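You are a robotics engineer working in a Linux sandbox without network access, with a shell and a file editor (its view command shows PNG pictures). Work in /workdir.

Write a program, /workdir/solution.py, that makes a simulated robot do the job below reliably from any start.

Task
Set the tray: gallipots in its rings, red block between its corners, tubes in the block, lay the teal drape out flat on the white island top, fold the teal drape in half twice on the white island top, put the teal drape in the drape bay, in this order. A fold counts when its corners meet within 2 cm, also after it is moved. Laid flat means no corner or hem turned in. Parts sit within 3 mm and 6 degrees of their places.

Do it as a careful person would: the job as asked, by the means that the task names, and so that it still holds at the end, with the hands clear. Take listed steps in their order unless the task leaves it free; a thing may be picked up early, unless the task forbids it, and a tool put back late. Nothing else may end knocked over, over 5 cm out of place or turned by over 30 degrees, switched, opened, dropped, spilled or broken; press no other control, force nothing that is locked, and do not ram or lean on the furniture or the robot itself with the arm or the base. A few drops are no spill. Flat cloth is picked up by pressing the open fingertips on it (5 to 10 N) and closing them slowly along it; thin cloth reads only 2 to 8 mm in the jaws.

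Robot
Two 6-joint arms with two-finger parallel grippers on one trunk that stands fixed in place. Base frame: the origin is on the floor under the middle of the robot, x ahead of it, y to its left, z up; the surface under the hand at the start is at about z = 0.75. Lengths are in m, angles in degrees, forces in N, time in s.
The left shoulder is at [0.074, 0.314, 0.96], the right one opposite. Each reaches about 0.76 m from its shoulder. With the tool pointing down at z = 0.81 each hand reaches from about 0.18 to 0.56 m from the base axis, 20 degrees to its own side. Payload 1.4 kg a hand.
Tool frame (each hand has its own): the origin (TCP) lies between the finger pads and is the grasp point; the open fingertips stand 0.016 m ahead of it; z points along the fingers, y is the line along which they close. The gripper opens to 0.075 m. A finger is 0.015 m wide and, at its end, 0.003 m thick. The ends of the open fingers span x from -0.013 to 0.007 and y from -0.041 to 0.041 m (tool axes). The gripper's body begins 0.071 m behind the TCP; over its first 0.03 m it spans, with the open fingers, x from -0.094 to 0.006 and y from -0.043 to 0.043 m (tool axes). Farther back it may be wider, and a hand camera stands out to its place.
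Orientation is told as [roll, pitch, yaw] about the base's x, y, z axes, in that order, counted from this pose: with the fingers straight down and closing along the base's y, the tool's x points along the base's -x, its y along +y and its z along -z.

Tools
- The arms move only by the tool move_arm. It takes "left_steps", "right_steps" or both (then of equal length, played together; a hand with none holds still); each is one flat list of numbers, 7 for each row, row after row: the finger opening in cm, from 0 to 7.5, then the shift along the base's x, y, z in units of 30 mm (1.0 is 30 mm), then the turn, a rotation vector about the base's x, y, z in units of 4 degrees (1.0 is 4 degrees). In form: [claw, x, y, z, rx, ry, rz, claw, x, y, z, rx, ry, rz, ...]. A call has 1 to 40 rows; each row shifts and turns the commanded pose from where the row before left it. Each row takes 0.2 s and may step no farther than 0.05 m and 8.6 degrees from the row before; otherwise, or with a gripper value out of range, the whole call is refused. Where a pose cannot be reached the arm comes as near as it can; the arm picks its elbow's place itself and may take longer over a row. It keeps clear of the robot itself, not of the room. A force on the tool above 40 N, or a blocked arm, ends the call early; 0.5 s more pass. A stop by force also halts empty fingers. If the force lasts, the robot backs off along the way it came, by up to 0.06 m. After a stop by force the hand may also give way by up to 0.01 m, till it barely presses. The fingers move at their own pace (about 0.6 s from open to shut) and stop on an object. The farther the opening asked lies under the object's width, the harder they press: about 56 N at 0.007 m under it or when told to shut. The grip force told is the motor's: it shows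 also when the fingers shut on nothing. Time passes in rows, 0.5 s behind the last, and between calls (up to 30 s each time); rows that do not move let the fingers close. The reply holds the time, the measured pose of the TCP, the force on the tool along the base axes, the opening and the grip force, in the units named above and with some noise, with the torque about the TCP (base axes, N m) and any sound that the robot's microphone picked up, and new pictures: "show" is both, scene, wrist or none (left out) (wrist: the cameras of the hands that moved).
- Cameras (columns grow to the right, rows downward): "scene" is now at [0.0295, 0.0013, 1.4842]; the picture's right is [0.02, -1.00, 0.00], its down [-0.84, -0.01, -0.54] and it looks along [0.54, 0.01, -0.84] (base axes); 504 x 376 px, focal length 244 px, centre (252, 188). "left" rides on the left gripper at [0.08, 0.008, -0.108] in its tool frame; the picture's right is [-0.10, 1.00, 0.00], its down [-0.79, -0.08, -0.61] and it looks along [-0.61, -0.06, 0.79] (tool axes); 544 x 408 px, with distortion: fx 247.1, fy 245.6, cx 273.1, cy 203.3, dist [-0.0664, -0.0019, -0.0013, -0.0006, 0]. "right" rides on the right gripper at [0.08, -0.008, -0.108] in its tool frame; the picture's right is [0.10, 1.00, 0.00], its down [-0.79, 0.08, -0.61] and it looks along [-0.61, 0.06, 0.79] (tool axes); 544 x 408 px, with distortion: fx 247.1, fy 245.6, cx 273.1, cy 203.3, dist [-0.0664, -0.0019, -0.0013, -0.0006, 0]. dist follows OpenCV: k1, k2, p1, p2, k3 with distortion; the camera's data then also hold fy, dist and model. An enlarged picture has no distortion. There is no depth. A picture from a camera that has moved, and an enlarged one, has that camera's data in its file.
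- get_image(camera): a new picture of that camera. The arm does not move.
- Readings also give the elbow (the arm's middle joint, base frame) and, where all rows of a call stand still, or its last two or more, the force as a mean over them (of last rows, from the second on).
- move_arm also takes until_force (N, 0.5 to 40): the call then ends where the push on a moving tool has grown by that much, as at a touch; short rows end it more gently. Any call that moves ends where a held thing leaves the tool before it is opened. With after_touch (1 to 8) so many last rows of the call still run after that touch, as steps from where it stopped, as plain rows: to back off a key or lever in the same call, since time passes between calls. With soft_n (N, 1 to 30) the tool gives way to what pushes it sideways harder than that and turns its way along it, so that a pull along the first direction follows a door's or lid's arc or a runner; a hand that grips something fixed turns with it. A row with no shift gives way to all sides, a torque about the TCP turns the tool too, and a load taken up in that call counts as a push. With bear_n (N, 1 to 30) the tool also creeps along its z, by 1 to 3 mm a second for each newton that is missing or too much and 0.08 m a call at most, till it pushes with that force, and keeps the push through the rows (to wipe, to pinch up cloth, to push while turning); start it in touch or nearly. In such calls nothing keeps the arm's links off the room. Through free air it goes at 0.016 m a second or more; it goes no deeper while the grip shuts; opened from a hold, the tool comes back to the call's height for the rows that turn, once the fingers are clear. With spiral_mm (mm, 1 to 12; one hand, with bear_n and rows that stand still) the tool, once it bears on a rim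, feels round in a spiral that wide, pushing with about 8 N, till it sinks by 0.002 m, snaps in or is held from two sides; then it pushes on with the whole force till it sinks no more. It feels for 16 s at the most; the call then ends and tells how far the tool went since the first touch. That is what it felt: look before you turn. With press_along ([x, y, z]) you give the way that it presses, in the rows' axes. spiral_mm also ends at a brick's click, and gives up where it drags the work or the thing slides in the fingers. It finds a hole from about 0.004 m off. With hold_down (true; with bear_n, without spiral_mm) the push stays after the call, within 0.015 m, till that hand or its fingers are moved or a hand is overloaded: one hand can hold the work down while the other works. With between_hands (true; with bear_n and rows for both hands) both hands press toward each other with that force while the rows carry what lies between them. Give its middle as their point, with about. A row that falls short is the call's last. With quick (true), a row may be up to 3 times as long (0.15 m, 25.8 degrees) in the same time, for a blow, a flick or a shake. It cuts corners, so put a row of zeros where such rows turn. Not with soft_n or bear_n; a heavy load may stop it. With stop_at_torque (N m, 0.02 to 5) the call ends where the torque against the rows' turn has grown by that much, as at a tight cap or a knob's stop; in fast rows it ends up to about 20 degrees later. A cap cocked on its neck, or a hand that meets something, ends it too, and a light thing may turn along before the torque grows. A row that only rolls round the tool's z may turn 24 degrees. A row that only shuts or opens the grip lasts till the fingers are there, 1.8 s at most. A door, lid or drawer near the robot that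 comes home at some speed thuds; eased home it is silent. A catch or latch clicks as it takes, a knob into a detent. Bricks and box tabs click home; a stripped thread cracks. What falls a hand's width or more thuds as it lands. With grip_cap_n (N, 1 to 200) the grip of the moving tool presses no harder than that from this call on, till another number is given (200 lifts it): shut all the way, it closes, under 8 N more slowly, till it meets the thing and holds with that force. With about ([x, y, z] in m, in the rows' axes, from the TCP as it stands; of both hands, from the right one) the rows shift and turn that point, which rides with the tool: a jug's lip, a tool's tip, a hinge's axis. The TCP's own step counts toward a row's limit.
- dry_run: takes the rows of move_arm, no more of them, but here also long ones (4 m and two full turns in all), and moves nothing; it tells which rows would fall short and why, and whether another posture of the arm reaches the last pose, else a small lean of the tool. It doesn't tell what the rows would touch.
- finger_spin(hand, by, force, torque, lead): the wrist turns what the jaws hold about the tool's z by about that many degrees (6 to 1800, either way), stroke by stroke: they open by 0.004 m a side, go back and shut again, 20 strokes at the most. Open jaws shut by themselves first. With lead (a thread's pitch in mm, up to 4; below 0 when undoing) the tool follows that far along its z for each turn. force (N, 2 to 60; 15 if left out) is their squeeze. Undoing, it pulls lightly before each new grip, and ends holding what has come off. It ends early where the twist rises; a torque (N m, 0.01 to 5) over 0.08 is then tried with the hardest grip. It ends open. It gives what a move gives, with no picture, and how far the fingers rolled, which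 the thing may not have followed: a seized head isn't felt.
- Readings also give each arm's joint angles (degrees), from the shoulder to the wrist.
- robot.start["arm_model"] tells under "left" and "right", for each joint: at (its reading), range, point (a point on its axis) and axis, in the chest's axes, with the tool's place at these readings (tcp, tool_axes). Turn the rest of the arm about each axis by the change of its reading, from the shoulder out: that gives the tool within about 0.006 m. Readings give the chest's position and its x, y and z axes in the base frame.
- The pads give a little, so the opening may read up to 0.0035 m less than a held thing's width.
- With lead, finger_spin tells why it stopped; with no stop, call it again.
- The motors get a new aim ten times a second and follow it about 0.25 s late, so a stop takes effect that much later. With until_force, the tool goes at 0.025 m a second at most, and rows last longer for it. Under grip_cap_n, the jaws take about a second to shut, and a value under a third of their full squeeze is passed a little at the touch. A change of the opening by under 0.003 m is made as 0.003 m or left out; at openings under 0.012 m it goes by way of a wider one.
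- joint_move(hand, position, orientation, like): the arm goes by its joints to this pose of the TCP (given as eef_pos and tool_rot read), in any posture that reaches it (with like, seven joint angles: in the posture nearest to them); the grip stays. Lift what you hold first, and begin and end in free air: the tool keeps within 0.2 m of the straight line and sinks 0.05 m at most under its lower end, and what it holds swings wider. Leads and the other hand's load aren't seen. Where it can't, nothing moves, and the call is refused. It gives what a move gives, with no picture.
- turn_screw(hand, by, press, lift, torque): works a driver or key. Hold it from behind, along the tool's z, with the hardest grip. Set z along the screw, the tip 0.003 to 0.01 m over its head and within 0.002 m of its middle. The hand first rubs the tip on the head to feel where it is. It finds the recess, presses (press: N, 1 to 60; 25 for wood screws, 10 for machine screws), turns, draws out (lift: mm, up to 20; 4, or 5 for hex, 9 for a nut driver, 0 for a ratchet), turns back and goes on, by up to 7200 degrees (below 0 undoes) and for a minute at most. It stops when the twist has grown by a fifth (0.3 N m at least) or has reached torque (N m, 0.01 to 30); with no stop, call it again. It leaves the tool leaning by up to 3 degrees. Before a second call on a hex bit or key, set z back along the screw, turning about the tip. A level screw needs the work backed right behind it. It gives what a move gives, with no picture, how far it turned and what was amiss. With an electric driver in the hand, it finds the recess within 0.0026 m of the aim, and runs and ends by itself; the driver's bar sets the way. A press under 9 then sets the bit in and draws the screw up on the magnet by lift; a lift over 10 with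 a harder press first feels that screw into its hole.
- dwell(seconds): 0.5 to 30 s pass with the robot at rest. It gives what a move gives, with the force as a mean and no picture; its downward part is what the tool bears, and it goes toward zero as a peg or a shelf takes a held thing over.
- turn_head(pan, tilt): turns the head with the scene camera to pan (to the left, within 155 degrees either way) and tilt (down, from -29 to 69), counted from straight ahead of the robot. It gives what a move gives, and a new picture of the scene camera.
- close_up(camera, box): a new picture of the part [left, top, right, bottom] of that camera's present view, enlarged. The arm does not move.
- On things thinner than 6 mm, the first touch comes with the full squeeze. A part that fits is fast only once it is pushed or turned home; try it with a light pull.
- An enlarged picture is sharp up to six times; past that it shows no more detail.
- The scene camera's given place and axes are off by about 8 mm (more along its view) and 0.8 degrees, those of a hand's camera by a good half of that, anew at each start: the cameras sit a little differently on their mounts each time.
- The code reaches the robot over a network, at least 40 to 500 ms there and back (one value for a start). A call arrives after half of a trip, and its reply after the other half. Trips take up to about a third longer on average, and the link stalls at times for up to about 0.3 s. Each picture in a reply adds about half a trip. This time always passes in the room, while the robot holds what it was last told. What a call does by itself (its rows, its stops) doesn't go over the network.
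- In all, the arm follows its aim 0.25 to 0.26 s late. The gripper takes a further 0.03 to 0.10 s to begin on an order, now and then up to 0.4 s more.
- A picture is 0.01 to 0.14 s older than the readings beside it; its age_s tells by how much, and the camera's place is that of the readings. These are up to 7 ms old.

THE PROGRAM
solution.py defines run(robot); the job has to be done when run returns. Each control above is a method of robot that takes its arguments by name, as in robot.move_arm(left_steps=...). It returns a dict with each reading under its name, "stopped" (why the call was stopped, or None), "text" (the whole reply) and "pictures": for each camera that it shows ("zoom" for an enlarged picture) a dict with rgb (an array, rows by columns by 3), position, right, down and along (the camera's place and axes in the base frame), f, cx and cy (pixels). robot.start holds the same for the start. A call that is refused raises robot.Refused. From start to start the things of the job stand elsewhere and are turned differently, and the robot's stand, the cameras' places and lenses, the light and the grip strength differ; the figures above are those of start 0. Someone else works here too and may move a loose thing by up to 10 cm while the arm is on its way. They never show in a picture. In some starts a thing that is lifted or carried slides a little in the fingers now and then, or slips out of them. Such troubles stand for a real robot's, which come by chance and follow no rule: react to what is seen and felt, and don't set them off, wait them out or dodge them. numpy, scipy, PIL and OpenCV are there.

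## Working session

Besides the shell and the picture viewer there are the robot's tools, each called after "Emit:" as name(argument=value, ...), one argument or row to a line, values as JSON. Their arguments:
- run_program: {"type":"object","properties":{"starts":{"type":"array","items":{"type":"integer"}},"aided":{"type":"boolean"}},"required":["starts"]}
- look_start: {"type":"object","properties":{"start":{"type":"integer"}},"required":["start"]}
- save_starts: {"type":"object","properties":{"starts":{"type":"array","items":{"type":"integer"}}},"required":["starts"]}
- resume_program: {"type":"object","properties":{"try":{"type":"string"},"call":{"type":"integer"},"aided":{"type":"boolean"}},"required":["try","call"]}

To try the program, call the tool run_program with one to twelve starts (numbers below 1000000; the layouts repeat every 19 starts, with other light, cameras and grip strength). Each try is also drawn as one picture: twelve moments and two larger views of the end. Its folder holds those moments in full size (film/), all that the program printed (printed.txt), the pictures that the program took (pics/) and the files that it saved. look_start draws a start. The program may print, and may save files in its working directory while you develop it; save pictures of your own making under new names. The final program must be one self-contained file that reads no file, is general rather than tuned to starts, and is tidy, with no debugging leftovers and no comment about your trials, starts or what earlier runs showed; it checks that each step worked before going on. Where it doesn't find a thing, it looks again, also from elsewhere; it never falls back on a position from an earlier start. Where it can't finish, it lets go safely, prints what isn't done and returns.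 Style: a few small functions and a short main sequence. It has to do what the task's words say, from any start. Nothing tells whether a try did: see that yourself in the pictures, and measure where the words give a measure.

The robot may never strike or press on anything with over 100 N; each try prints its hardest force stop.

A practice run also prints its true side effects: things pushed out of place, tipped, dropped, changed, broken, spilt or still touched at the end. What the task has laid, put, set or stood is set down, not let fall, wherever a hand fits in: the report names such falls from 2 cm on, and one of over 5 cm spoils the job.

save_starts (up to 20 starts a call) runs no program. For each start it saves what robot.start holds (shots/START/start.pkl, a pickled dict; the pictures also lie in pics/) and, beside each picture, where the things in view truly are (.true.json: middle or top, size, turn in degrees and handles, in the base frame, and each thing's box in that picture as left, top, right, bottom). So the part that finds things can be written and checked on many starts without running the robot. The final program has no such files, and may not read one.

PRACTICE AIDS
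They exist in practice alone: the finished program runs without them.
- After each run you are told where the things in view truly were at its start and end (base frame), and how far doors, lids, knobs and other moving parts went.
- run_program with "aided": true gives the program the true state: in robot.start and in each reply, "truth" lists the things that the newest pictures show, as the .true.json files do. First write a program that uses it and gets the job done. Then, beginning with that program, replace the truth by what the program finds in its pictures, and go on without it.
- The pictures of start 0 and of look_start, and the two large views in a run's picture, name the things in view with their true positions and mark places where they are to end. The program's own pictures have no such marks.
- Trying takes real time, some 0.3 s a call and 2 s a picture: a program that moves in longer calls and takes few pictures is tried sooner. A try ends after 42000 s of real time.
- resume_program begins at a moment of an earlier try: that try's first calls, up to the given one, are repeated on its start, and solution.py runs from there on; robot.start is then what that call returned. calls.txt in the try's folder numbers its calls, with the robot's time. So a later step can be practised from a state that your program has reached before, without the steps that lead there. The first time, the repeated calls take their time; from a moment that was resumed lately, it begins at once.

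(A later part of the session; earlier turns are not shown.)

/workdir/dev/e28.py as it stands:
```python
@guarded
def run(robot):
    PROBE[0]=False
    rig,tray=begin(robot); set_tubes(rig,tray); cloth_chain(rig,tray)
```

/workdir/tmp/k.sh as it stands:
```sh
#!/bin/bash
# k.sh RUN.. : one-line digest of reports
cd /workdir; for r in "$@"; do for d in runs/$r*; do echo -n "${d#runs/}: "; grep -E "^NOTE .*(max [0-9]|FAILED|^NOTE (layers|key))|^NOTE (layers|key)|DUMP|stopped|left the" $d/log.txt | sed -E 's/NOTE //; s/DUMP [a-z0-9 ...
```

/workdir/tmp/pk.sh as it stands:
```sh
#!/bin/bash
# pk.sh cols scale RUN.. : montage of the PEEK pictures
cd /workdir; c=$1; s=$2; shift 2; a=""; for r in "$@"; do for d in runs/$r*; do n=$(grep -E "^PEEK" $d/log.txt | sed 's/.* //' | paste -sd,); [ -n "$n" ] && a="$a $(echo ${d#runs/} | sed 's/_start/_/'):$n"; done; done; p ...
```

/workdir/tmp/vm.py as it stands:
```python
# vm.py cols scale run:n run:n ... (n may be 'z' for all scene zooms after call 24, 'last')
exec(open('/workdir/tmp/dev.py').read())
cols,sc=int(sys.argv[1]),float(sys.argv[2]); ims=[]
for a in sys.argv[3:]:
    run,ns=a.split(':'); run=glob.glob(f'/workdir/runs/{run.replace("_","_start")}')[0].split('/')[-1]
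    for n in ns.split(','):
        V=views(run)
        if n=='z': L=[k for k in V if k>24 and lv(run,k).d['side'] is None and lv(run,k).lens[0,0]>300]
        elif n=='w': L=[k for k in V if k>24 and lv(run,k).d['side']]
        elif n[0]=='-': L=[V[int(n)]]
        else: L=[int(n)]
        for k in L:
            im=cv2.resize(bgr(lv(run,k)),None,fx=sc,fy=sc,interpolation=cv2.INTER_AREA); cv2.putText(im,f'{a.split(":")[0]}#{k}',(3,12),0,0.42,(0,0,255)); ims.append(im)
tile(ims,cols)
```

Emit:
run_program(
  starts=[2,10,11,14,3,0],
  aided=true,
)

```text
start 2: the program ran to its end; ended at 209 s after 103 calls; force stops 0; side effects: et drape is still touched; picture: runs/075_start2/film.png
truly, at the start (base frame, m): steel gallipot middle [0.286, 0.352, 0.765], turned -104.0 degrees; steel gallipot middle [0.37, 0.327, 0.765], turned -84.0 degrees; red tube block middle [0.484, 0.326, 0.764], turned -111.0 degrees; flushing tube middle [0.573, 0.314, 0.794], turned -62.0 degrees; flushing tube middle [0.612, 0.335, 0.794], turned -62.0 degrees; teal drape middle [0.353, -0.274, 0.756], its own corners [[0.236, -0.142, 0.751], [0.249, -0.494, 0.751], [0.446, -0.39, 0.751], [0.435, -0.053, 0.751]], 48% lying open; white island top top [0.475, -0.215, 0.75], turned -90.0 degrees; drape bay top [0.486, 0.13, 0.754], turned -90.0 degrees; transfer tray middle [0.428, 0.13, 0.76], turned -90.0 degrees; island labels drawer middle [0.36, 0.065, 0.617], slid to 0.0 (shut 0.0, open 0.361); white tube stand middle [0.593, 0.324, 0.763], turned -62.0 degrees
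truly, at the end (base frame, m): steel gallipot middle [0.286, 0.352, 0.765], turned -104.0 degrees; steel gallipot middle [0.37, 0.327, 0.765], turned -84.0 degrees; red tube block middle [0.484, 0.326, 0.764], turned -111.0 degrees; flushing tube middle [0.573, 0.314, 0.794], turned -62.0 degrees; flushing tube middle [0.612, 0.335, 0.794], turned -62.0 degrees; teal drape middle [0.478, -0.198, 0.753], its own corners [[0.281, -0.012, 0.751], [0.27, -0.346, 0.764], [0.663, -0.391, 0.751], [0.614, -0.055, 0.751]], 93% lying open; white island top top [0.475, -0.215, 0.75], turned -90.0 degrees; drape bay top [0.486, 0.13, 0.754], turned -90.0 degrees; transfer tray middle [0.428, 0.13, 0.76], turned -90.0 degrees; island labels drawer middle [0.36, 0.065, 0.617], slid to 0.0 (shut 0.0, open 0.361); island denuding drawer middle [0.36, -0.545, 0.617], slid to 0.0 (shut 0.0, open 0.361); island blocks drawer middle [0.352, -0.545, 0.428], slid to 0.0 (shut 0.0, open 0.361)
truly, parts that move: island labels drawer slides from 0 (shut) to 361 (open) mm: 0 at the start, 0 to 0 on the way, 0 at the end; island denuding drawer slides from 0 (shut) to 361 (open) mm: 0 at the start, 0 to 0 on the way, 0 at the end; yellow carry incubator lid turns from 0 (shut) to 95 (open) degrees: -0 at the start, -0 to -0 on the way, -0 at the end; island tissue drawer slides from 0 (shut) to 361 (open) mm: 0 at the start, 0 to 0 on the way, 0 at the end; island blocks drawer slides from 0 (shut) to 361 (open) mm: 0 at the start, 0 to 0 on the way, 0 at the end; island fourth cable flap turns from 0 (shut) to 95 (open) degrees: -0 at the start, -0 to -0 on the way, -0 at the end

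start 10: the program ran to its end; ended at 285 s after 152 calls; force stops 0; side effects: none; picture: runs/075_start10/film.png
truly, at the start (base frame, m): steel gallipot middle [0.323, 0.312, 0.765], turned 144.0 degrees; steel gallipot middle [0.421, 0.3, 0.765], turned -82.0 degrees; red tube block middle [0.497, 0.337, 0.764], turned -100.0 degrees; flushing tube middle [0.571, 0.342, 0.794], turned -99.0 degrees; flushing tube middle [0.615, 0.335, 0.794], turned -99.0 degrees; teal drape middle [0.485, -0.261, 0.756], its own corners [[0.338, -0.164, 0.751], [0.444, -0.501, 0.751], [0.605, -0.347, 0.751], [0.507, -0.026, 0.751]], 47% lying open; white island top top [0.525, -0.215, 0.75], turned -90.0 degrees; drape bay top [0.536, 0.13, 0.754], turned -90.0 degrees; transfer tray middle [0.478, 0.13, 0.76], turned -90.0 degrees; island labels drawer middle [0.41, 0.065, 0.617], slid to 0.0 (shut 0.0, open 0.361); white tube stand middle [0.593, 0.339, 0.763], turned -99.0 degrees
truly, at the end (base frame, m): steel gallipot middle [0.323, 0.312, 0.765], turned 144.0 degrees; steel gallipot middle [0.421, 0.3, 0.765], turned -82.0 degrees; red tube block middle [0.497, 0.337, 0.764], turned -100.0 degrees; flushing tube middle [0.571, 0.342, 0.794], turned -99.0 degrees; flushing tube middle [0.615, 0.335, 0.794], turned -99.0 degrees; teal drape middle [0.495, -0.164, 0.752], its own corners [[0.671, -0.27, 0.755], [0.327, -0.264, 0.771], [0.332, -0.266, 0.751], [0.678, -0.248, 0.751]], 50% lying open; white island top top [0.525, -0.215, 0.75], turned -90.0 degrees; drape bay top [0.536, 0.13, 0.754], turned -90.0 degrees; island denuding drawer middle [0.41, -0.545, 0.617], slid to 0.0 (shut 0.0, open 0.361); island labels drawer middle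 [0.41, 0.065, 0.617], slid to 0.0 (shut 0.0, open 0.361)
truly, parts that move: island labels drawer slides from 0 (shut) to 361 (open) mm: 0 at the start, 0 to 0 on the way, 0 at the end; island denuding drawer slides from 0 (shut) to 361 (open) mm: 0 at the start, 0 to 0 on the way, 0 at the end; island tissue drawer slides from 0 (shut) to 361 (open) mm: 0 at the start, 0 to 0 on the way, 0 at the end; island blocks drawer slides from 0 (shut) to 361 (open) mm: 0 at the start, 0 to 0 on the way, 0 at the end; island fourth cable flap turns from 0 (shut) to 95 (open) degrees: -0 at the start, -0 to -0 on the way, -0 at the end

start 11: the program ran to its end; ended at 279 s after 151 calls; force stops 0; side effects: none; picture: runs/075_start11/film.png
truly, at the start (base frame, m): steel gallipot middle [0.26, 0.421, 0.765], turned 161.0 degrees; steel gallipot middle [0.35, 0.411, 0.765], turned -94.0 degrees; red tube block middle [0.465, 0.419, 0.764], turned 109.0 degrees; flushing tube middle [0.581, 0.422, 0.794], turned -111.0 degrees; flushing tube middle [0.623, 0.407, 0.794], turned -111.0 degrees; teal drape middle [0.469, -0.171, 0.756], its own corners [[0.376, -0.021, 0.751], [0.332, -0.371, 0.751], [0.543, -0.3, 0.751], [0.587, 0.035, 0.751]], 47% lying open; white island top top [0.475, -0.115, 0.75], turned -90.0 degrees; drape bay top [0.486, 0.23, 0.754], turned -90.0 degrees; transfer tray middle [0.428, 0.23, 0.76], turned -90.0 degrees; white tube stand middle [0.602, 0.414, 0.763], turned -111.0 degrees; island labels drawer middle [0.36, 0.165, 0.617], slid to 0.0 (shut 0.0, open 0.361)
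truly, at the end (base frame, m): steel gallipot middle [0.26, 0.421, 0.765], turned 161.0 degrees; steel gallipot middle [0.35, 0.411, 0.765], turned -94.0 degrees; red tube block middle [0.465, 0.419, 0.764], turned 109.0 degrees; flushing tube middle [0.581, 0.422, 0.794], turned -111.0 degrees; flushing tube middle [0.623, 0.407, 0.794], turned -111.0 degrees; teal drape middle [0.488, -0.033, 0.754], its own corners [[0.673, -0.144, 0.751], [0.337, -0.161, 0.769], [0.325, -0.118, 0.751], [0.671, -0.038, 0.751]], 52% lying open; white island top top [0.475, -0.115, 0.75], turned -90.0 degrees; drape bay top [0.486, 0.23, 0.754], turned -90.0 degrees; island denuding drawer middle [0.36, -0.445, 0.617], slid to 0.0 (shut 0.0, open 0.361); island labels drawer middle [0.36, 0.165, 0.617], slid to 0.0 (shut 0.0, open 0.361); transfer tray middle [0.428, 0.23, 0.76], turned -90.0 degrees
truly, parts that move: island labels drawer slides from 0 (shut) to 361 (open) mm: 0 at the start, 0 to 0 on the way, 0 at the end; island denuding drawer slides from 0 (shut) to 361 (open) mm: 0 at the start, 0 to 0 on the way, 0 at the end; yellow carry incubator lid turns from 0 (shut) to 95 (open) degrees: -0 at the start, -0 to -0 on the way, -0 at the end; yellow carry incubator latch turns from 0 (shut) to 90 (open) degrees: 0 at the start, 0 to 0 on the way, 0 at the end; island tissue drawer slides from 0 (shut) to 361 (open) mm: 0 at the start, 0 to 0 on the way, 0 at the end; island fourth cable flap turns from 0 (shut) to 95 (open) degrees: -0 at the start, -0 to -0 on the way, -0 at the end; island blocks drawer slides from 0 (shut) to 361 (open) mm: 0 at the start, 0 to 0 on the way, 0 at the end

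start 14: the program ran to its end; ended at 331 s after 157 calls; force stops 0; side effects: et drape is still touched; picture: runs/075_start14/film.png
truly, at the start (base frame, m): steel gallipot middle [0.297, 0.261, 0.765], turned -72.0 degrees; steel gallipot middle [0.381, 0.255, 0.765], turned 105.0 degrees; red tube block middle [0.491, 0.275, 0.764], turned -83.0 degrees; flushing tube middle [0.564, 0.294, 0.794], turned -93.0 degrees; flushing tube middle [0.608, 0.292, 0.794], turned -93.0 degrees; teal drape middle [0.379, -0.332, 0.756], its own corners [[0.26, -0.202, 0.751], [0.279, -0.554, 0.751], [0.473, -0.445, 0.751], [0.458, -0.109, 0.751]], 47% lying open; white island top top [0.475, -0.265, 0.75], turned -90.0 degrees; drape bay top [0.486, 0.08, 0.754], turned -90.0 degrees; transfer tray middle [0.428, 0.08, 0.76], turned -90.0 degrees; island labels drawer middle [0.36, 0.015, 0.617], slid to 0.0 (shut 0.0, open 0.361); white tube stand middle [0.586, 0.293, 0.763], turned -93.0 degrees
truly, at the end (base frame, m): steel gallipot middle [0.297, 0.261, 0.765], turned -72.0 degrees; steel gallipot middle [0.381, 0.255, 0.765], turned 105.0 degrees; red tube block middle [0.491, 0.275, 0.764], turned -83.0 degrees; flushing tube middle [0.564, 0.294, 0.794], turned -93.0 degrees; flushing tube middle [0.608, 0.292, 0.794], turned -93.0 degrees; teal drape middle [0.493, -0.223, 0.754], its own corners [[0.663, -0.264, 0.754], [0.366, -0.232, 0.765], [0.316, -0.277, 0.764], [0.658, -0.26, 0.751]], 46% lying open; white island top top [0.475, -0.265, 0.75], turned -90.0 degrees; transfer tray middle [0.428, 0.08, 0.76], turned -90.0 degrees; island labels drawer middle [0.36, 0.015, 0.617], slid to 0.0 (shut 0.0, open 0.361); island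 denuding drawer middle [0.36, -0.595, 0.617], slid to 0.0 (shut 0.0, open 0.361)
truly, parts that move: island labels drawer slides from 0 (shut) to 361 (open) mm: 0 at the start, 0 to 0 on the way, 0 at the end; island denuding drawer slides from 0 (shut) to 361 (open) mm: 0 at the start, 0 to 0 on the way, 0 at the end; island blocks drawer slides from 0 (shut) to 361 (open) mm: 0 at the start, 0 to 0 on the way, 0 at the end; island tissue drawer slides from 0 (shut) to 361 (open) mm: 0 at the start, 0 to 0 on the way, 0 at the end; island fourth cable flap turns from 0 (shut) to 95 (open) degrees: -0 at the start, -0 to -0 on the way, -0 at the end

start 3: the program ran to its end; ended at 247 s after 104 calls; force stops 0; side effects: et drape is still touched; picture: runs/075_start3/film.png
truly, at the start (base frame, m): steel gallipot middle [0.314, 0.423, 0.765], turned 122.0 degrees; steel gallipot middle [0.399, 0.449, 0.765], turned -63.0 degrees; red tube block middle [0.531, 0.421, 0.764], turned -99.0 degrees; flushing tube middle [0.629, 0.447, 0.794], turned -86.0 degrees; flushing tube middle [0.673, 0.45, 0.794], turned -86.0 degrees; teal drape middle [0.429, -0.178, 0.756], its own corners [[0.363, -0.015, 0.751], [0.259, -0.352, 0.751], [0.479, -0.318, 0.751], [0.58, 0.004, 0.751]], 47% lying open; white island top top [0.525, -0.115, 0.75], turned -90.0 degrees; drape bay top [0.536, 0.23, 0.754], turned -90.0 degrees; transfer tray middle [0.478, 0.23, 0.76], turned -90.0 degrees; island labels drawer middle [0.41, 0.165, 0.617], slid to 0.0 (shut 0.0, open 0.361)
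truly, at the end (base frame, m): steel gallipot middle [0.314, 0.423, 0.765], turned 122.0 degrees; steel gallipot middle [0.399, 0.449, 0.765], turned -63.0 degrees; flushing tube middle [0.629, 0.447, 0.794], turned -86.0 degrees; flushing tube middle [0.673, 0.45, 0.794], turned -86.0 degrees; teal drape middle [0.492, -0.111, 0.752], its own corners [[0.3, 0.085, 0.751], [0.303, -0.259, 0.768], [0.674, -0.305, 0.751], [0.712, 0.049, 0.751]], 96% lying open; white island top top [0.525, -0.115, 0.75], turned -90.0 degrees; drape bay top [0.536, 0.23, 0.754], turned -90.0 degrees; transfer tray middle [0.478, 0.23, 0.76], turned -90.0 degrees; island labels drawer middle [0.41, 0.165, 0.617], slid to 0.0 (shut 0.0, open 0.361); island denuding drawer middle [0.41, -0.445, 0.617], slid to 0.0 (shut 0.0, open 0.361); island blocks drawer middle [0.402, -0.445, 0.428], slid to 0.0 (shut 0.0, open 0.361); island tissue drawer middle [0.402, 0.165, 0.428], slid to 0.0 (shut 0.0, open 0.361)
truly, parts that move: island labels drawer slides from 0 (shut) to 361 (open) mm: 0 at the start, 0 to 0 on the way, 0 at the end; yellow carry incubator lid turns from 0 (shut) to 95 (open) degrees: -0 at the start, -0 to -0 on the way, -0 at the end; island denuding drawer slides from 0 (shut) to 361 (open) mm: 0 at the start, 0 to 0 on the way, 0 at the end; island tissue drawer slides from 0 (shut) to 361 (open) mm: 0 at the start, 0 to 0 on the way, 0 at the end; island blocks drawer slides from 0 (shut) to 361 (open) mm: 0 at the start, 0 to 0 on the way, 0 at the end; yellow carry incubator latch turns from 0 (shut) to 90 (open) degrees: 0 at the start, 0 to 0 on the way, 0 at the end; yellow carry incubator power switch turns from -11 (shut) to 11 (open) degrees: -11 at the start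, -11 to -11 on the way, -11 at the end; island fourth cable flap turns from 0 (shut) to 95 (open) degrees: -0 at the start, -0 to -0 on the way, -0 at the end

start 0: the program ran to its end; ended at 155 s after 74 calls; force stops 0; side effects: none; picture: runs/075_start0/film.png
truly, at the start (base frame, m): steel gallipot middle [0.287, 0.375, 0.765], turned -32.0 degrees; steel gallipot middle [0.36, 0.375, 0.765], turned -90.0 degrees; red tube block middle [0.425, 0.362, 0.764], turned -100.0 degrees; flushing tube middle [0.519, 0.37, 0.794], turned -107.0 degrees; flushing tube middle [0.561, 0.357, 0.794], turned -107.0 degrees; teal drape middle [0.434, -0.245, 0.756], its own corners [[0.354, -0.088, 0.751], [0.28, -0.433, 0.751], [0.496, -0.38, 0.751], [0.569, -0.05, 0.751]], 48% lying open; white island top top [0.475, -0.165, 0.75], turned -90.0 degrees; drape bay top [0.486, 0.18, 0.754], turned -90.0 degrees; transfer tray middle [0.428, 0.18, 0.76], turned -90.0 degrees; island labels drawer middle [0.36, 0.115, 0.617], slid to 0.0 (shut 0.0, open 0.361); white tube stand middle [0.54, 0.363, 0.763], turned -107.0 degrees
truly, at the end (base frame, m): steel gallipot middle [0.287, 0.375, 0.765], turned -32.0 degrees; steel gallipot middle [0.36, 0.375, 0.765], turned -90.0 degrees; red tube block middle [0.425, 0.362, 0.764], turned -100.0 degrees; flushing tube middle [0.519, 0.37, 0.794], turned -107.0 degrees; flushing tube middle [0.561, 0.357, 0.794], turned -107.0 degrees; teal drape middle [0.471, -0.166, 0.751], its own corners [[0.256, 0.004, 0.751], [0.296, -0.322, 0.751], [0.683, -0.334, 0.751], [0.664, 0.021, 0.751]], 98% lying open; white island top top [0.475, -0.165, 0.75], turned -90.0 degrees; drape bay top [0.486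, 0.18, 0.754], turned -90.0 degrees; island denuding drawer middle [0.36, -0.495, 0.617], slid to 0.0 (shut 0.0, open 0.361); white tube stand middle [0.54, 0.363, 0.763], turned -107.0 degrees
truly, parts that move: island labels drawer slides from 0 (shut) to 361 (open) mm: 0 at the start, 0 to 0 on the way, 0 at the end; island denuding drawer slides from 0 (shut) to 361 (open) mm: 0 at the start, 0 to 0 on the way, 0 at the end; yellow carry incubator lid turns from 0 (shut) to 95 (open) degrees: -0 at the start, -0 to -0 on the way, -0 at the end; island tissue drawer slides from 0 (shut) to 361 (open) mm: 0 at the start, 0 to 0 on the way, 0 at the end; island blocks drawer slides from 0 (shut) to 361 (open) mm: 0 at the start, 0 to 0 on the way, 0 at the end; island fourth cable flap turns from 0 (shut) to 95 (open) degrees: -0 at the start, -0 to -0 on the way, -0 at the end; island third cable flap turns from 0 (shut) to 95 (open) degrees: -0 at the start, -0 to -0 on the way, -0 at the end
```

```bash
cd /workdir && tmp/k.sh 075; tmp/pk.sh 4 0.62 075
```

```text
075_start0: @21;flat [[-40 326 0] [-19 355 0]] max 355;@62;FAILED Slipped("the drape's hem was not where it had been seen") 'gather' 1296 'look_at_hem' 1256;
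075_start10: @21;flat [[4 340 0] [14 357 0]] max 357;@55;key gather r 0.0018 lean 42 [11.  5.];#70 move_arm t=152.8 stopped in row 6 (left hand): the held thing left the tool; the commanded pose is now the measured one;key gather l 0.0016 lean 24 [11. 15.];fold1 [[18 -8 4] [5 0 19]] max 20;@91;pressed [[19 -8 5] [5 1 20]] max 21;@126;turned [[-7 -22 4] [-5 2 20]] max 23;@140;FAILED Slipped("the drape's hem was not where it had been seen") 'gather' 1296 'look_at_hem' 1256;
075_start11: @21;flat [[-11 340 -2] [-2 357 0]] max 357;@57;key gather r 0.0017 lean 6 [ 9. 16.];key gather l 0.003 lean 0 [12. 15.];fold1 [[93 -15 0] [38 11 20]] max 94;@90;pressed [[102 -10 0] [45 8 18]] max 102;@123;turned [[2 -106 0] [12 -43 18]] max 106;@139;FAILED Slipped("the drape's hem was not where it had been seen") 'gather' 1296 'look_at_hem' 1256;
075_start14: @21;flat [[5 340 0] [0 356 0]] max 356;@55;key gather r 0.0013 lean 30 [ 9. 14.];key gather l 0.0026 lean 6 [10. 10.];fold1 [[8 -12 10] [-40 49 11]] max 64;@90;pressed [[9 -12 8] [-39 51 11]] max 65;@123;turned [[-3 -8 3] [51 53 12]] max 74;@139;key gather r 0.0016 lean 42 [ 7. 12.];FAILED Slipped("the drape's hem was not where it had been seen") 'gather' 1296 'look_at_hem' 1256;
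075_start2: @21;flat [[27 335 0] [-58 333 0]] max 338;@68;#75 move_arm t=165.6 stopped in row 6 (right hand): the held thing left the tool; the commanded pose is now the measured one;key gather r 0.002 lean 0 [12. 13.];key gather l 0.0 lean 12 [20.  3.];key gather l 0.0 lean 12 [14.  2.];key gather l 0.0 lean 18 [19.  2.];FAILED Failed("the drape's corner could not be picked up") 'take_near_corners' 1447 'gather' 1315;
075_start3: @25;flat [[11 347 4] [12 356 0]] max 356;@70;key gather r 0.0021 lean 12 [ 2. 17.];key gather l 0.0 lean 12 [ 3. -1.];key gather l 0.0 lean 12 [10. -0.];key gather l 0.0 lean 18 [4. 5.];FAILED Failed("the drape's corner could not be picked up") 'take_near_corners' 1447 'gather' 1315;
```

View /workdir/tmp/m.png

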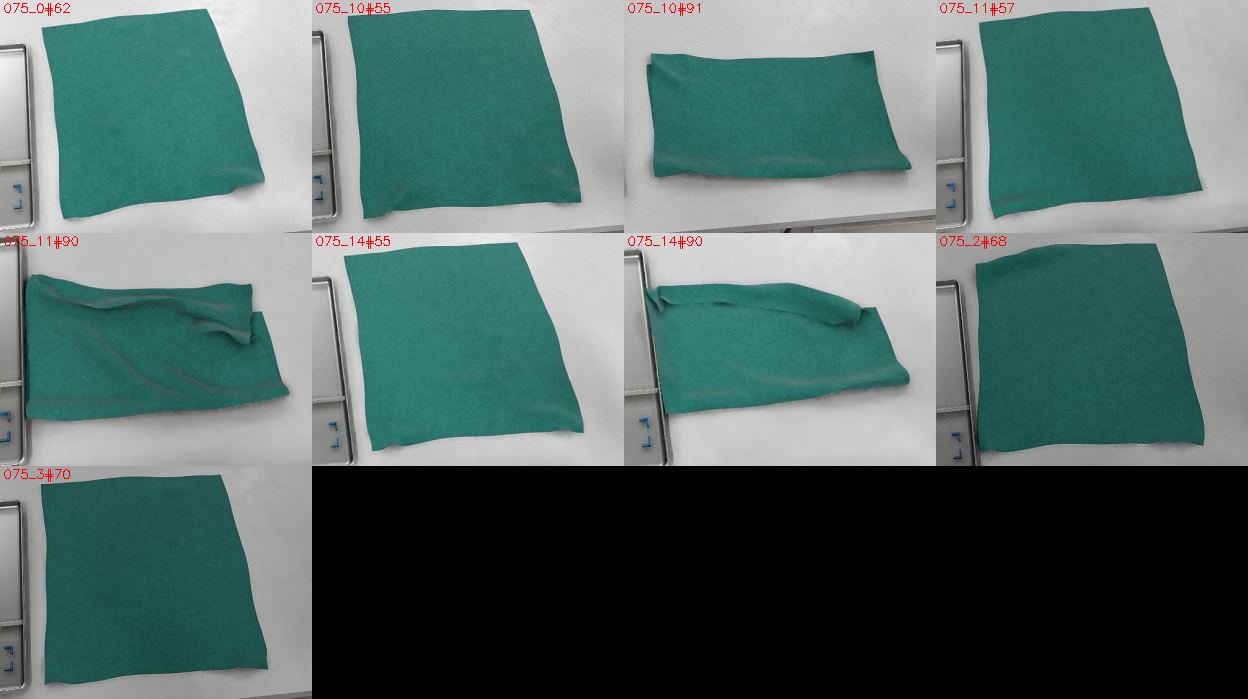

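```bash
cd /workdir && wc -l dev/p*.py dev/d0.py dev/e28.py dev/dbg.py && cat dev/p1_base.py
```

```text
  450 dev/p1_base.py
  250 dev/p2_calib.py
  398 dev/p3_parts.py
   93 dev/p4_drape_sight.py
  351 dev/p5_drape.py
   81 dev/d0.py
    4 dev/e28.py
   72 dev/dbg.py
 1699 total
"""Sets the transfer tray, then spreads the teal drape, folds it twice and lays it in its bay."""
import cv2
import numpy as np
from scipy.optimize import least_squares
from scipy.spatial.transform import Rotation

TOP = 0.75                     # height of the island top
FLOOR = TOP + 0.004            # height of the tray's floor
UP = np.array([0.0, 0.0, 1.0])
FINGERS_DOWN = np.diag([-1.0, 1.0, -1.0])
OPEN = 0.075


class Failed(Exception):
    """A step did not work, and trying again has not helped."""


class Slipped(Failed):
    """A thing has left its place or the fingers; the step can begin again."""


# ---------------------------------------------------------------- geometry

def turn(vector):
    return cv2.Rodrigues(np.asarray(vector, float))[0]


def turn_between(a, b):
    return Rotation.from_matrix(b[:3, :3] @ a[:3, :3].T).as_rotvec()


def frame(origin, axes=np.eye(3)):
    pose = np.eye(4)
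    pose[:3, :3], pose[:3, 3] = axes, origin
    return pose


def shifted(pose, shift, spin=(0, 0, 0)):
    """The pose moved, and turned about its own origin, in base axes."""
    return frame(pose[:3, 3] + shift, turn(spin) @ pose[:3, :3])


def gap(a, b):
    return np.r_[b[:3, 3] - a[:3, 3], turn_between(a, b)]


def placed(pose, points):
    return np.asarray(points, float) @ pose[:3, :3].T + pose[:3, 3]


def level(xy, z):
    return np.array([xy[0], xy[1], z])


def unit(vector):
    return vector / np.linalg.norm(vector, axis=-1, keepdims=True)


def heading(vector):
    return np.degrees(np.arctan2(vector[1], vector[0]))


def toward(yaw):
    return np.array([np.cos(np.radians(yaw)), np.sin(np.radians(yaw)), 0.0])


def wrapped(angle, period=360):
    return (angle + period / 2) % period - period / 2


def hand_pose(point, yaw, lean=0.0):
    """Tool pose with a level closing line, the fingers leaning towards yaw."""
    return frame(point, turn(UP * np.radians(yaw)) @ turn([0, -np.radians(lean), 0]) @ FINGERS_DOWN)


class View:
    """A picture with its camera: `told` is the camera's pose as read, `pose` the corrected one."""

    def __init__(self, picture, correct, cast):
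        axes = np.stack([picture["right"], picture["down"], picture["along"]], axis=1)
        self.told = frame(picture["position"], Rotation.from_matrix(axes).as_matrix())
        self.correct = correct
        self.refresh()
        self.lens = np.array([[picture["f"], 0, picture["cx"] - 0.5],
                              [0, picture.get("fy", picture["f"]), picture["cy"] - 0.5], [0, 0, 1]])
        self.dist = np.array(picture.get("dist", np.zeros(5)), float)
        self.rgb = (picture["rgb"] / cast).astype(np.float32)
        self.size = np.array(self.rgb.shape[1::-1])

    def refresh(self):
        self.pose = self.correct(self.told)

    @property
    def origin(self):
        return self.pose[:3, 3]

    def project(self, points):
        local = placed(np.linalg.inv(self.pose), points)
        flat = local[..., :2] / np.maximum(local[..., 2:], 1e-3)
        x, y = np.moveaxis(np.clip(flat, -1.6, 1.6), -1, 0)
        k1, k2, p1, p2, k3 = self.dist
        r2 = x * x + y * y
        k = 1 + r2 * (k1 + r2 * (k2 + r2 * k3))
        bent = [x * k + 2 * p1 * x * y + p2 * (r2 + 2 * x * x), y * k + 2 * p2 * x * y + p1 * (r2 + 2 * y * y)]
        return np.stack(bent, axis=-1) * self.lens.diagonal()[:2] + self.lens[:2, 2]

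    def local_rays(self, pixels):
        pixels = np.asarray(pixels, float).reshape(-1, 1, 2)
        if not len(pixels):
            return np.zeros((0, 3))
        flat = cv2.undistortPointsIter(pixels, self.lens, self.dist, None, None, (3, 20, 1e-6))[:, 0]
        return np.c_[flat, np.ones(len(flat))]

    def rays(self, pixels):
        return self.local_rays(pixels) @ self.pose[:3, :3].T

    def on_level(self, pixels, z):
        return meet_level(self.origin, self.rays(pixels), z)

    def shows(self, pixels, margin=3):
        return np.all((pixels > margin) & (pixels < self.size - 1 - margin), axis=-1)

    def sample(self, image, points):
        return sample(image, self.project(points))


def meet_level(origin, rays, z):
    return origin + rays * ((z - origin[2]) / np.minimum(rays[:, 2], -1e-6))[:, None]


def sample(image, pixels):
    """Image values at fractional pixels, which come as rows by columns by 2."""
    pixels = pixels.astype(np.float32)
    return cv2.remap(image, pixels[..., 0], pixels[..., 1], cv2.INTER_LINEAR, borderMode=cv2.BORDER_REPLICATE)


def colour_cast(rgb):
    """A camera's colour cast, judged from the lighter ones of the pixels that are nearly grey."""
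    some = rgb[::4, ::4].reshape(-1, 3).astype(float)
    some = some[(some.max(1) < 250) & (some.min(1) > 0.55 * some.max(1)) & (some.min(1) > 50)]
    if len(some) < 200:
        return np.ones(3)
    some = some[some[:, 0] >= np.median(some[:, 0])]
    return np.median(some / some.mean(1, keepdims=True), axis=0)


# ---------------------------------------------------------------- arms

JOINTS = [0, 1, 3, 4, 5, 6]                                    # the third reading is no joint
FRICTION = np.radians([0.2, 0.55, 0.45, 0.45, 0.4, 0.35])      # how far a moving joint trails its aim
STIFFNESS = np.array([80.0, 80, 80, 20, 10, 10])               # N m / rad
SAG = 0.00015                                                  # m / N by which the arm bends unread
ELBOW_BENT = np.radians(27)
STAND = np.array([0.176, 0.44, 0.858])                          # the arms keep out of this box round the robot
HAND_BALLS = np.array([[0.08, 0, -0.108, 0.026], [0.03, 0, -0.14, 0.015],          # camera and its rod
                       [-0.044, 0.018, -0.112, 0.046], [-0.044, -0.018, -0.112, 0.046],
                       [-0.01, 0.042, -0.09, 0.018], [-0.01, -0.042, -0.09, 0.018], [-0.03, 0, -0.06, 0.035]])
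LINK_RADII = (0.06, 0.045, 0.04, 0.04)
NO_BALLS = np.zeros((0, 4))


class Arm:
    """Kinematics of one arm, with the errors of its joint readings and of its camera's mount."""

    def __init__(self, side, start):
        model, chest = start["arm_model"][side], np.array(start["chest position"])
        self.side = side
        self.zero = np.radians(model["at"])[JOINTS]
        self.limits = np.radians(model["range"])[JOINTS] + np.radians([4, -4])
        self.limits[2, 0] = ELBOW_BENT
        self.points = np.array(model["point"])[JOINTS] + chest
        self.axes = unit(np.array(model["axis"])[JOINTS])
        self.tool = frame(model["tcp"] + chest, Rotation.from_matrix(np.transpose(model["tool_axes"])).as_matrix())
        self.offsets, self.mount = np.zeros(6), np.zeros(6)
        self.lead = np.array([-FRICTION, FRICTION])   # aim minus angle, turning down and up
        self.way = np.zeros(6)
        self.obstacles = NO_BALLS
        self.read(start)
        self.aim, self.opening = self.angles, OPEN

    def read(self, reply):
        axes = Rotation.from_euler("xyz", reply[self.side + "_tool_rot"], degrees=True).as_matrix()
        told = frame(reply[self.side + "_eef_pos"], axes @ FINGERS_DOWN)
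        self.angles = np.radians(reply[self.side + "_joint angles"])[JOINTS]
        pose, jacobian = self.forward(self.angles)
        weight = np.array([1, 1, 1, 0.1, 0.1, 0.1])
        self.angles = self.angles + damped_solve(jacobian * weight[:, None], gap(pose, told) * weight, 0.05)
        self.told = told
        self.width = reply[self.side + "_width"]
        self.force = np.array(reply[self.side + "_contact_force"])

    def chain(self, angles):
        """The joints' points and axes, and the tool's pose, at these joint angles."""
        chain, points, axes = np.eye(4), [], []
        for point, axis, angle in zip(self.points, self.axes, angles - self.zero):
            points.append(placed(chain, point))
            axes.append(chain[:3, :3] @ axis)
            spin = turn(axis * angle)
            chain = chain @ frame(point - spin @ point, spin)
        return np.array(points), np.array(axes), chain @ self.tool

    def forward(self, angles):
        """Tool pose and Jacobian at these joint angles."""
        points, axes, pose = self.chain(angles)
        return pose, np.vstack([np.cross(axes, pose[:3, 3] - points).T, axes.T])

    def hull(self, angles):
        """Balls, as x, y, z and radius, that cover the hand and then the arm."""
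        points, _, pose = self.chain(angles)
        links = [np.c_[np.linspace(a, b, 7), np.full(7, radius)]
                 for a, b, radius in zip(points[1:], points[2:], LINK_RADII)]
        return np.vstack([np.c_[placed(pose, HAND_BALLS[:, :3]), HAND_BALLS[:, 3]], *links])

    def solve(self, pose, angles=None):
        """Joint readings that put the tool at this true pose, and whether they reach it."""
        if angles is None:
            swing = np.radians(self.bearing(pose[:3, 3])) * self.axes[0, 2]
            angles = np.r_[swing, np.radians([25, 95, 50, 90, 0])]
        weight, miss = np.array([1, 1, 1, 0.2, 0.2, 0.2]), 0
        for _ in range(30):
            now, jacobian = self.forward(angles + self.offsets)
            error = gap(now, pose) * weight
            if np.linalg.norm(error) < 5e-5 or abs(miss - np.linalg.norm(error)) < 0.01 * miss:
                break
            miss = np.linalg.norm(error)
            step = damped_solve(jacobian * weight[:, None], error, 0.01)
            angles = np.clip(angles + step * min(1, 0.4 / np.abs(step).max()), *self.limits.T)
        return angles, np.linalg.norm(error) < 1e-3

    def strain(self, pose, other=NO_BALLS, force=0):
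        """How awkward a pose is: infinite where it is out of reach or the hand has no room."""
        angles, found = self.solve(pose)
        if not found or np.any(np.abs(angles[:, None] - self.limits) < 0.05) or self.room(angles, force) < 0:
            return np.inf
        crowding = max(0, 0.045 - ball_gap(self.hull(angles + self.offsets), other))
        return max(0, 50 - np.degrees(angles[2])) + 1500 * crowding

    def reaches(self, *poses):
        return all(self.strain(pose) < np.inf for pose in poses)

    def room(self, angles, force=0):
        """The hand's distance from the robot's stand, from the island and from what stands on it."""
        aim = angles + self.yielding(angles, -UP * force) if force else angles
        told, true = self.hull(aim)[:len(HAND_BALLS)], self.hull(angles + self.offsets)
        stand = (np.abs(told[:, :3]) - told[:, 3:] - STAND).max(1).min()
        return min(stand, (true[:, 2] - true[:, 3]).min() - TOP - 0.006, ball_gap(true, self.obstacles))

    def yielding(self, angles, push):
        """How far the joints' aims have to lie beyond their angles for the tool to push so."""
        return self.forward(angles)[1][:3].T @ push / STIFFNESS

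    def bearing(self, point):
        return heading(point - self.points[0])

    def true_tool(self, angles, told, offsets):
        return self.forward(angles + offsets)[0] @ np.linalg.inv(self.forward(angles)[0]) @ told

    @property
    def pose(self):
        return self.true_tool(self.angles, self.told, self.offsets)

    @property
    def point(self):
        return self.pose[:3, 3]

    def correct_by(self, shift):
        """Takes it that the tool truly lies shifted by so much from where it was thought to be."""
        self.offsets = self.offsets + damped_solve(self.forward(self.angles)[1], np.r_[shift, 0, 0, 0], 0.02)

    def camera_correction(self):
        """A function from the camera's told pose to its true one, for the present posture."""
        angles, told = self.angles, self.told

        def correct(camera, errors=None):
            errors = np.r_[self.offsets, self.mount] if errors is None else errors
            on_tool = shifted(np.linalg.inv(told) @ camera, errors[6:9], errors[9:])
            return self.true_tool(angles, told, errors[:6]) @ on_tool
        return correct

    def aims(self, poses, push):
        """Joint aims that follow the poses, leading friction and pushing with the given force."""
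        angles, aims = self.angles, []
        for pose in poses:
            before, angles = angles, self.solve(pose, angles)[0]
            if np.linalg.norm(self.forward(angles + self.offsets)[0][:3, 3] - pose[:3, 3]) > 0.01:
                raise Failed(f"a place is out of the {self.side} arm's reach")
            self.way = np.clip(self.way + (angles - before) / np.radians(0.06), -1, 1)
            lead = (self.lead[0] * (1 - self.way) + self.lead[1] * (1 + self.way)) / 2
            aims.append(angles + lead + self.yielding(angles, push))
        self.goal = angles
        return aims

    def learn_lead(self):
        self.aim = self.angles + np.clip(self.aim - self.angles, -0.035, 0.035)
        short = np.clip(self.goal - self.angles, -0.01, 0.01) * 0.6
        self.lead += np.outer([1, 0], short * (self.way < -0.5)) + np.outer([0, 1], short * (self.way > 0.5))
        self.lead = np.clip(self.lead, np.array([-3 * FRICTION, -FRICTION]), np.array([FRICTION, 3 * FRICTION]))

    def row(self, aim, opening):
        step = gap(self.forward(self.aim)[0], self.forward(aim)[0])
        self.aim = aim
        return [opening * 100, *(step[:3] / 0.03), *(np.degrees(step[3:]) / 4)]


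def ball_gap(some, others):
    gaps = np.linalg.norm(some[:, None, :3] - others[:, :3], axis=2) - some[:, 3:] - others[:, 3]
    return gaps.min(initial=1.0)


def damped_solve(matrix, wanted, damping):
    return matrix.T @ np.linalg.solve(matrix @ matrix.T + damping ** 2 * np.eye(len(wanted)), wanted)


def steps_needed(a, b, shift, degrees):
    step = gap(a, b)
    return max(1, int(np.ceil(max(np.linalg.norm(step[:3]) / shift, np.degrees(np.linalg.norm(step[3:])) / degrees))))


class Rig:
    """The robot: moves its arms along true poses and takes pictures with corrected cameras."""

    def __init__(self, robot):
        self.robot = robot
        self.left, self.right = self.arms = [Arm(side, robot.start) for side in ("left", "right")]
        self.head_errors = np.zeros(6)
        self.casts = {camera: colour_cast(picture["rgb"]) for camera, picture in robot.start["pictures"].items()}
        self.scene = self.view(robot.start["pictures"]["scene"])
        self.eyes = {arm: (self.view(robot.start["pictures"][arm.side], arm), arm.pose) for arm in self.arms}

    def other(self, arm):
        return self.right if arm is self.left else self.left

    def hull_beside(self, arm):
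        other = self.other(arm)
        return other.hull(other.angles + other.offsets)

    def view(self, picture, arm=None):
        if arm:
            return View(picture, arm.camera_correction(), self.casts[arm.side])
        return View(picture, self.correct_head, self.casts["scene"])

    def correct_head(self, camera, errors=None):
        errors = self.head_errors if errors is None else errors
        return camera @ frame(errors[:3], turn(errors[3:]))

    def call(self, tool, **arguments):
        reply = getattr(self.robot, tool)(**arguments)
        for arm in self.arms:
            if arm.side + "_eef_pos" in reply:
                arm.read(reply)
        return reply

    def look(self, arm=None):
        """A whole picture from this arm's camera, or from the head's."""
        camera = arm.side if arm else "scene"
        view = self.view(self.call("get_image", camera=camera)["pictures"][camera], arm)
        if not arm:
            self.scene = view
        return view

    def zoom(self, points, arm=None):
        """A picture from this arm's camera, or from the head's, enlarged to hold these points."""
        whole = self.scene
        if arm:
            whole, hand = self.eyes[arm]
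            points = placed(hand @ np.linalg.inv(arm.pose), points)
        pixels, size = whole.project(points), whole.size
        half = size / 2 * np.clip((np.ptp(pixels, axis=0) / size).max(), 1 / 6, 1)
        middle = np.clip((pixels.min(0) + pixels.max(0)) / 2, half, size - half)
        box = [int(round(edge)) for edge in (*(middle - half), *(middle + half))]
        return self.view(self.call("close_up", camera=arm.side if arm else "scene", box=box)["pictures"]["zoom"], arm)

    def play(self, aims, openings=None, **options):
        """Sends the arms through joint aims; returns why they were stopped, or None."""
        if self.clearance(aims) < 0.008:
            raise Failed("the arms would get in each other's way")
        rows, longest = {arm: [] for arm in aims}, (0.14, 24) if options.get("quick") else (0.047, 8)
        for index in range(len(next(iter(aims.values())))):
            ends = {arm: (arm.aim, aims[arm][index]) for arm in aims}
            parts = max(steps_needed(arm.forward(a)[0], arm.forward(b)[0], *longest) for arm, (a, b) in ends.items())
            for arm, (a, b) in ends.items():
                opening = openings[arm][index] if openings else arm.opening
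                rows[arm] += [arm.row(a + (b - a) * (part + 1) / parts, opening) for part in range(parts)]
                arm.opening = opening
        for first in range(0, len(next(iter(rows.values()))), 40):
            steps = {arm.side + "_steps": np.ravel(rows[arm][first:first + 40]).tolist() for arm in aims}
            reply = self.call("move_arm", **steps, **options)
            halted = [arm for arm in aims if reply["stopped"] or f"{arm.side} hand out of reach" in reply["text"]]
            for arm in halted:
                arm.aim, arm.way = arm.angles, np.zeros(6)
            if halted:
                return reply["stopped"] or "out of reach"
        return None

    def clearance(self, aims):
        """How near the arms come to each other on their way through these joint aims."""
        count = len(next(iter(aims.values())))
        hulls = [[arm.hull(angles + arm.offsets) for angles in aims.get(arm, [arm.angles] * count)] for arm in self.arms]
        return min(map(ball_gap, *hulls))

    def move(self, paths, speed=0.18, push=(0, 0, 0), learn=True, **options):
        """Takes each arm in straight lines through its poses, all in step."""
        last, poses = {arm: arm.pose for arm in paths}, {arm: [] for arm in paths}
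        for index in range(len(next(iter(paths.values())))):
            count = max(steps_needed(last[arm], paths[arm][index], speed * 0.2, 7.5) for arm in paths)
            for arm in paths:
                step = gap(last[arm], paths[arm][index])
                poses[arm] += [shifted(last[arm], step[:3] * part, step[3:] * part)
                               for part in np.arange(1, count + 1) / count]
                last[arm] = paths[arm][index]
        stopped = self.play({arm: arm.aims(poses[arm], np.array(push)) for arm in paths}, **options)
        if learn and not stopped and not np.any(push):
            for arm in paths:
                arm.learn_lead()
        return stopped

    def travel(self, goals, **options):
        """Swings each arm through the free air to its pose, round its own base and evenly in height."""
        if not all(arm.solve(pose)[1] for arm, pose in goals.items()):
            raise Failed("a place is out of reach")
        ends = {arm: (arm.angles, arm.solve(pose)[0]) for arm, pose in goals.items()}
        count = max(max(steps_needed(arm.pose, goals[arm], 0.033, 5.5), int(np.abs(b - a).max() / 0.11))
                    for arm, (a, b) in ends.items())
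        paths = {arm: [arm.forward(angles + arm.offsets)[0] for angles in np.linspace(a, b, count + 1)[1:]]
                 for arm, (a, b) in ends.items()}
        for arm, path in paths.items():
            for pose, z in zip(path, np.linspace(arm.point[2], path[-1][2, 3], count + 1)[1:]):
                pose[2, 3] = z
        return self.move(paths, speed=0.23, **options)

    def settle(self, poses, within=0.001, tries=4):
        """Repeats a move until friction leaves the tools no farther off than that."""
        for _ in range(tries):
            off = {arm: [pose] for arm, pose in poses.items() if np.linalg.norm(pose[:3, 3] - arm.point) > within}
            if not off or self.move(off):
                break

    def press(self, arm, pose, force):
        """Presses on a surface that is expected at this pose; returns how much lower it was felt."""
        self.move({arm: [shifted(pose, UP * 0.012)]}, speed=0.1)
        stages = [(0.009, 0), (0.006, 0), (0.003, 0), (0, 0), (0, 1 / 3), (0, 2 / 3), (0, 1)]
        self.play({arm: [arm.aims([shifted(pose, UP * z)], -UP * force * part)[0] for z, part in stages]})
        lower = pose[2, 3] - arm.point[2] - force * SAG
        arm.correct_by(UP * lower)
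        return lower

    def grip(self, arms, opening, steps=1, **options):
        openings = {arm: np.linspace(arm.opening, opening, steps + 1)[1:] for arm in arms}
        return self.play({arm: [arm.aim] * steps for arm in arms}, openings, **options)
```

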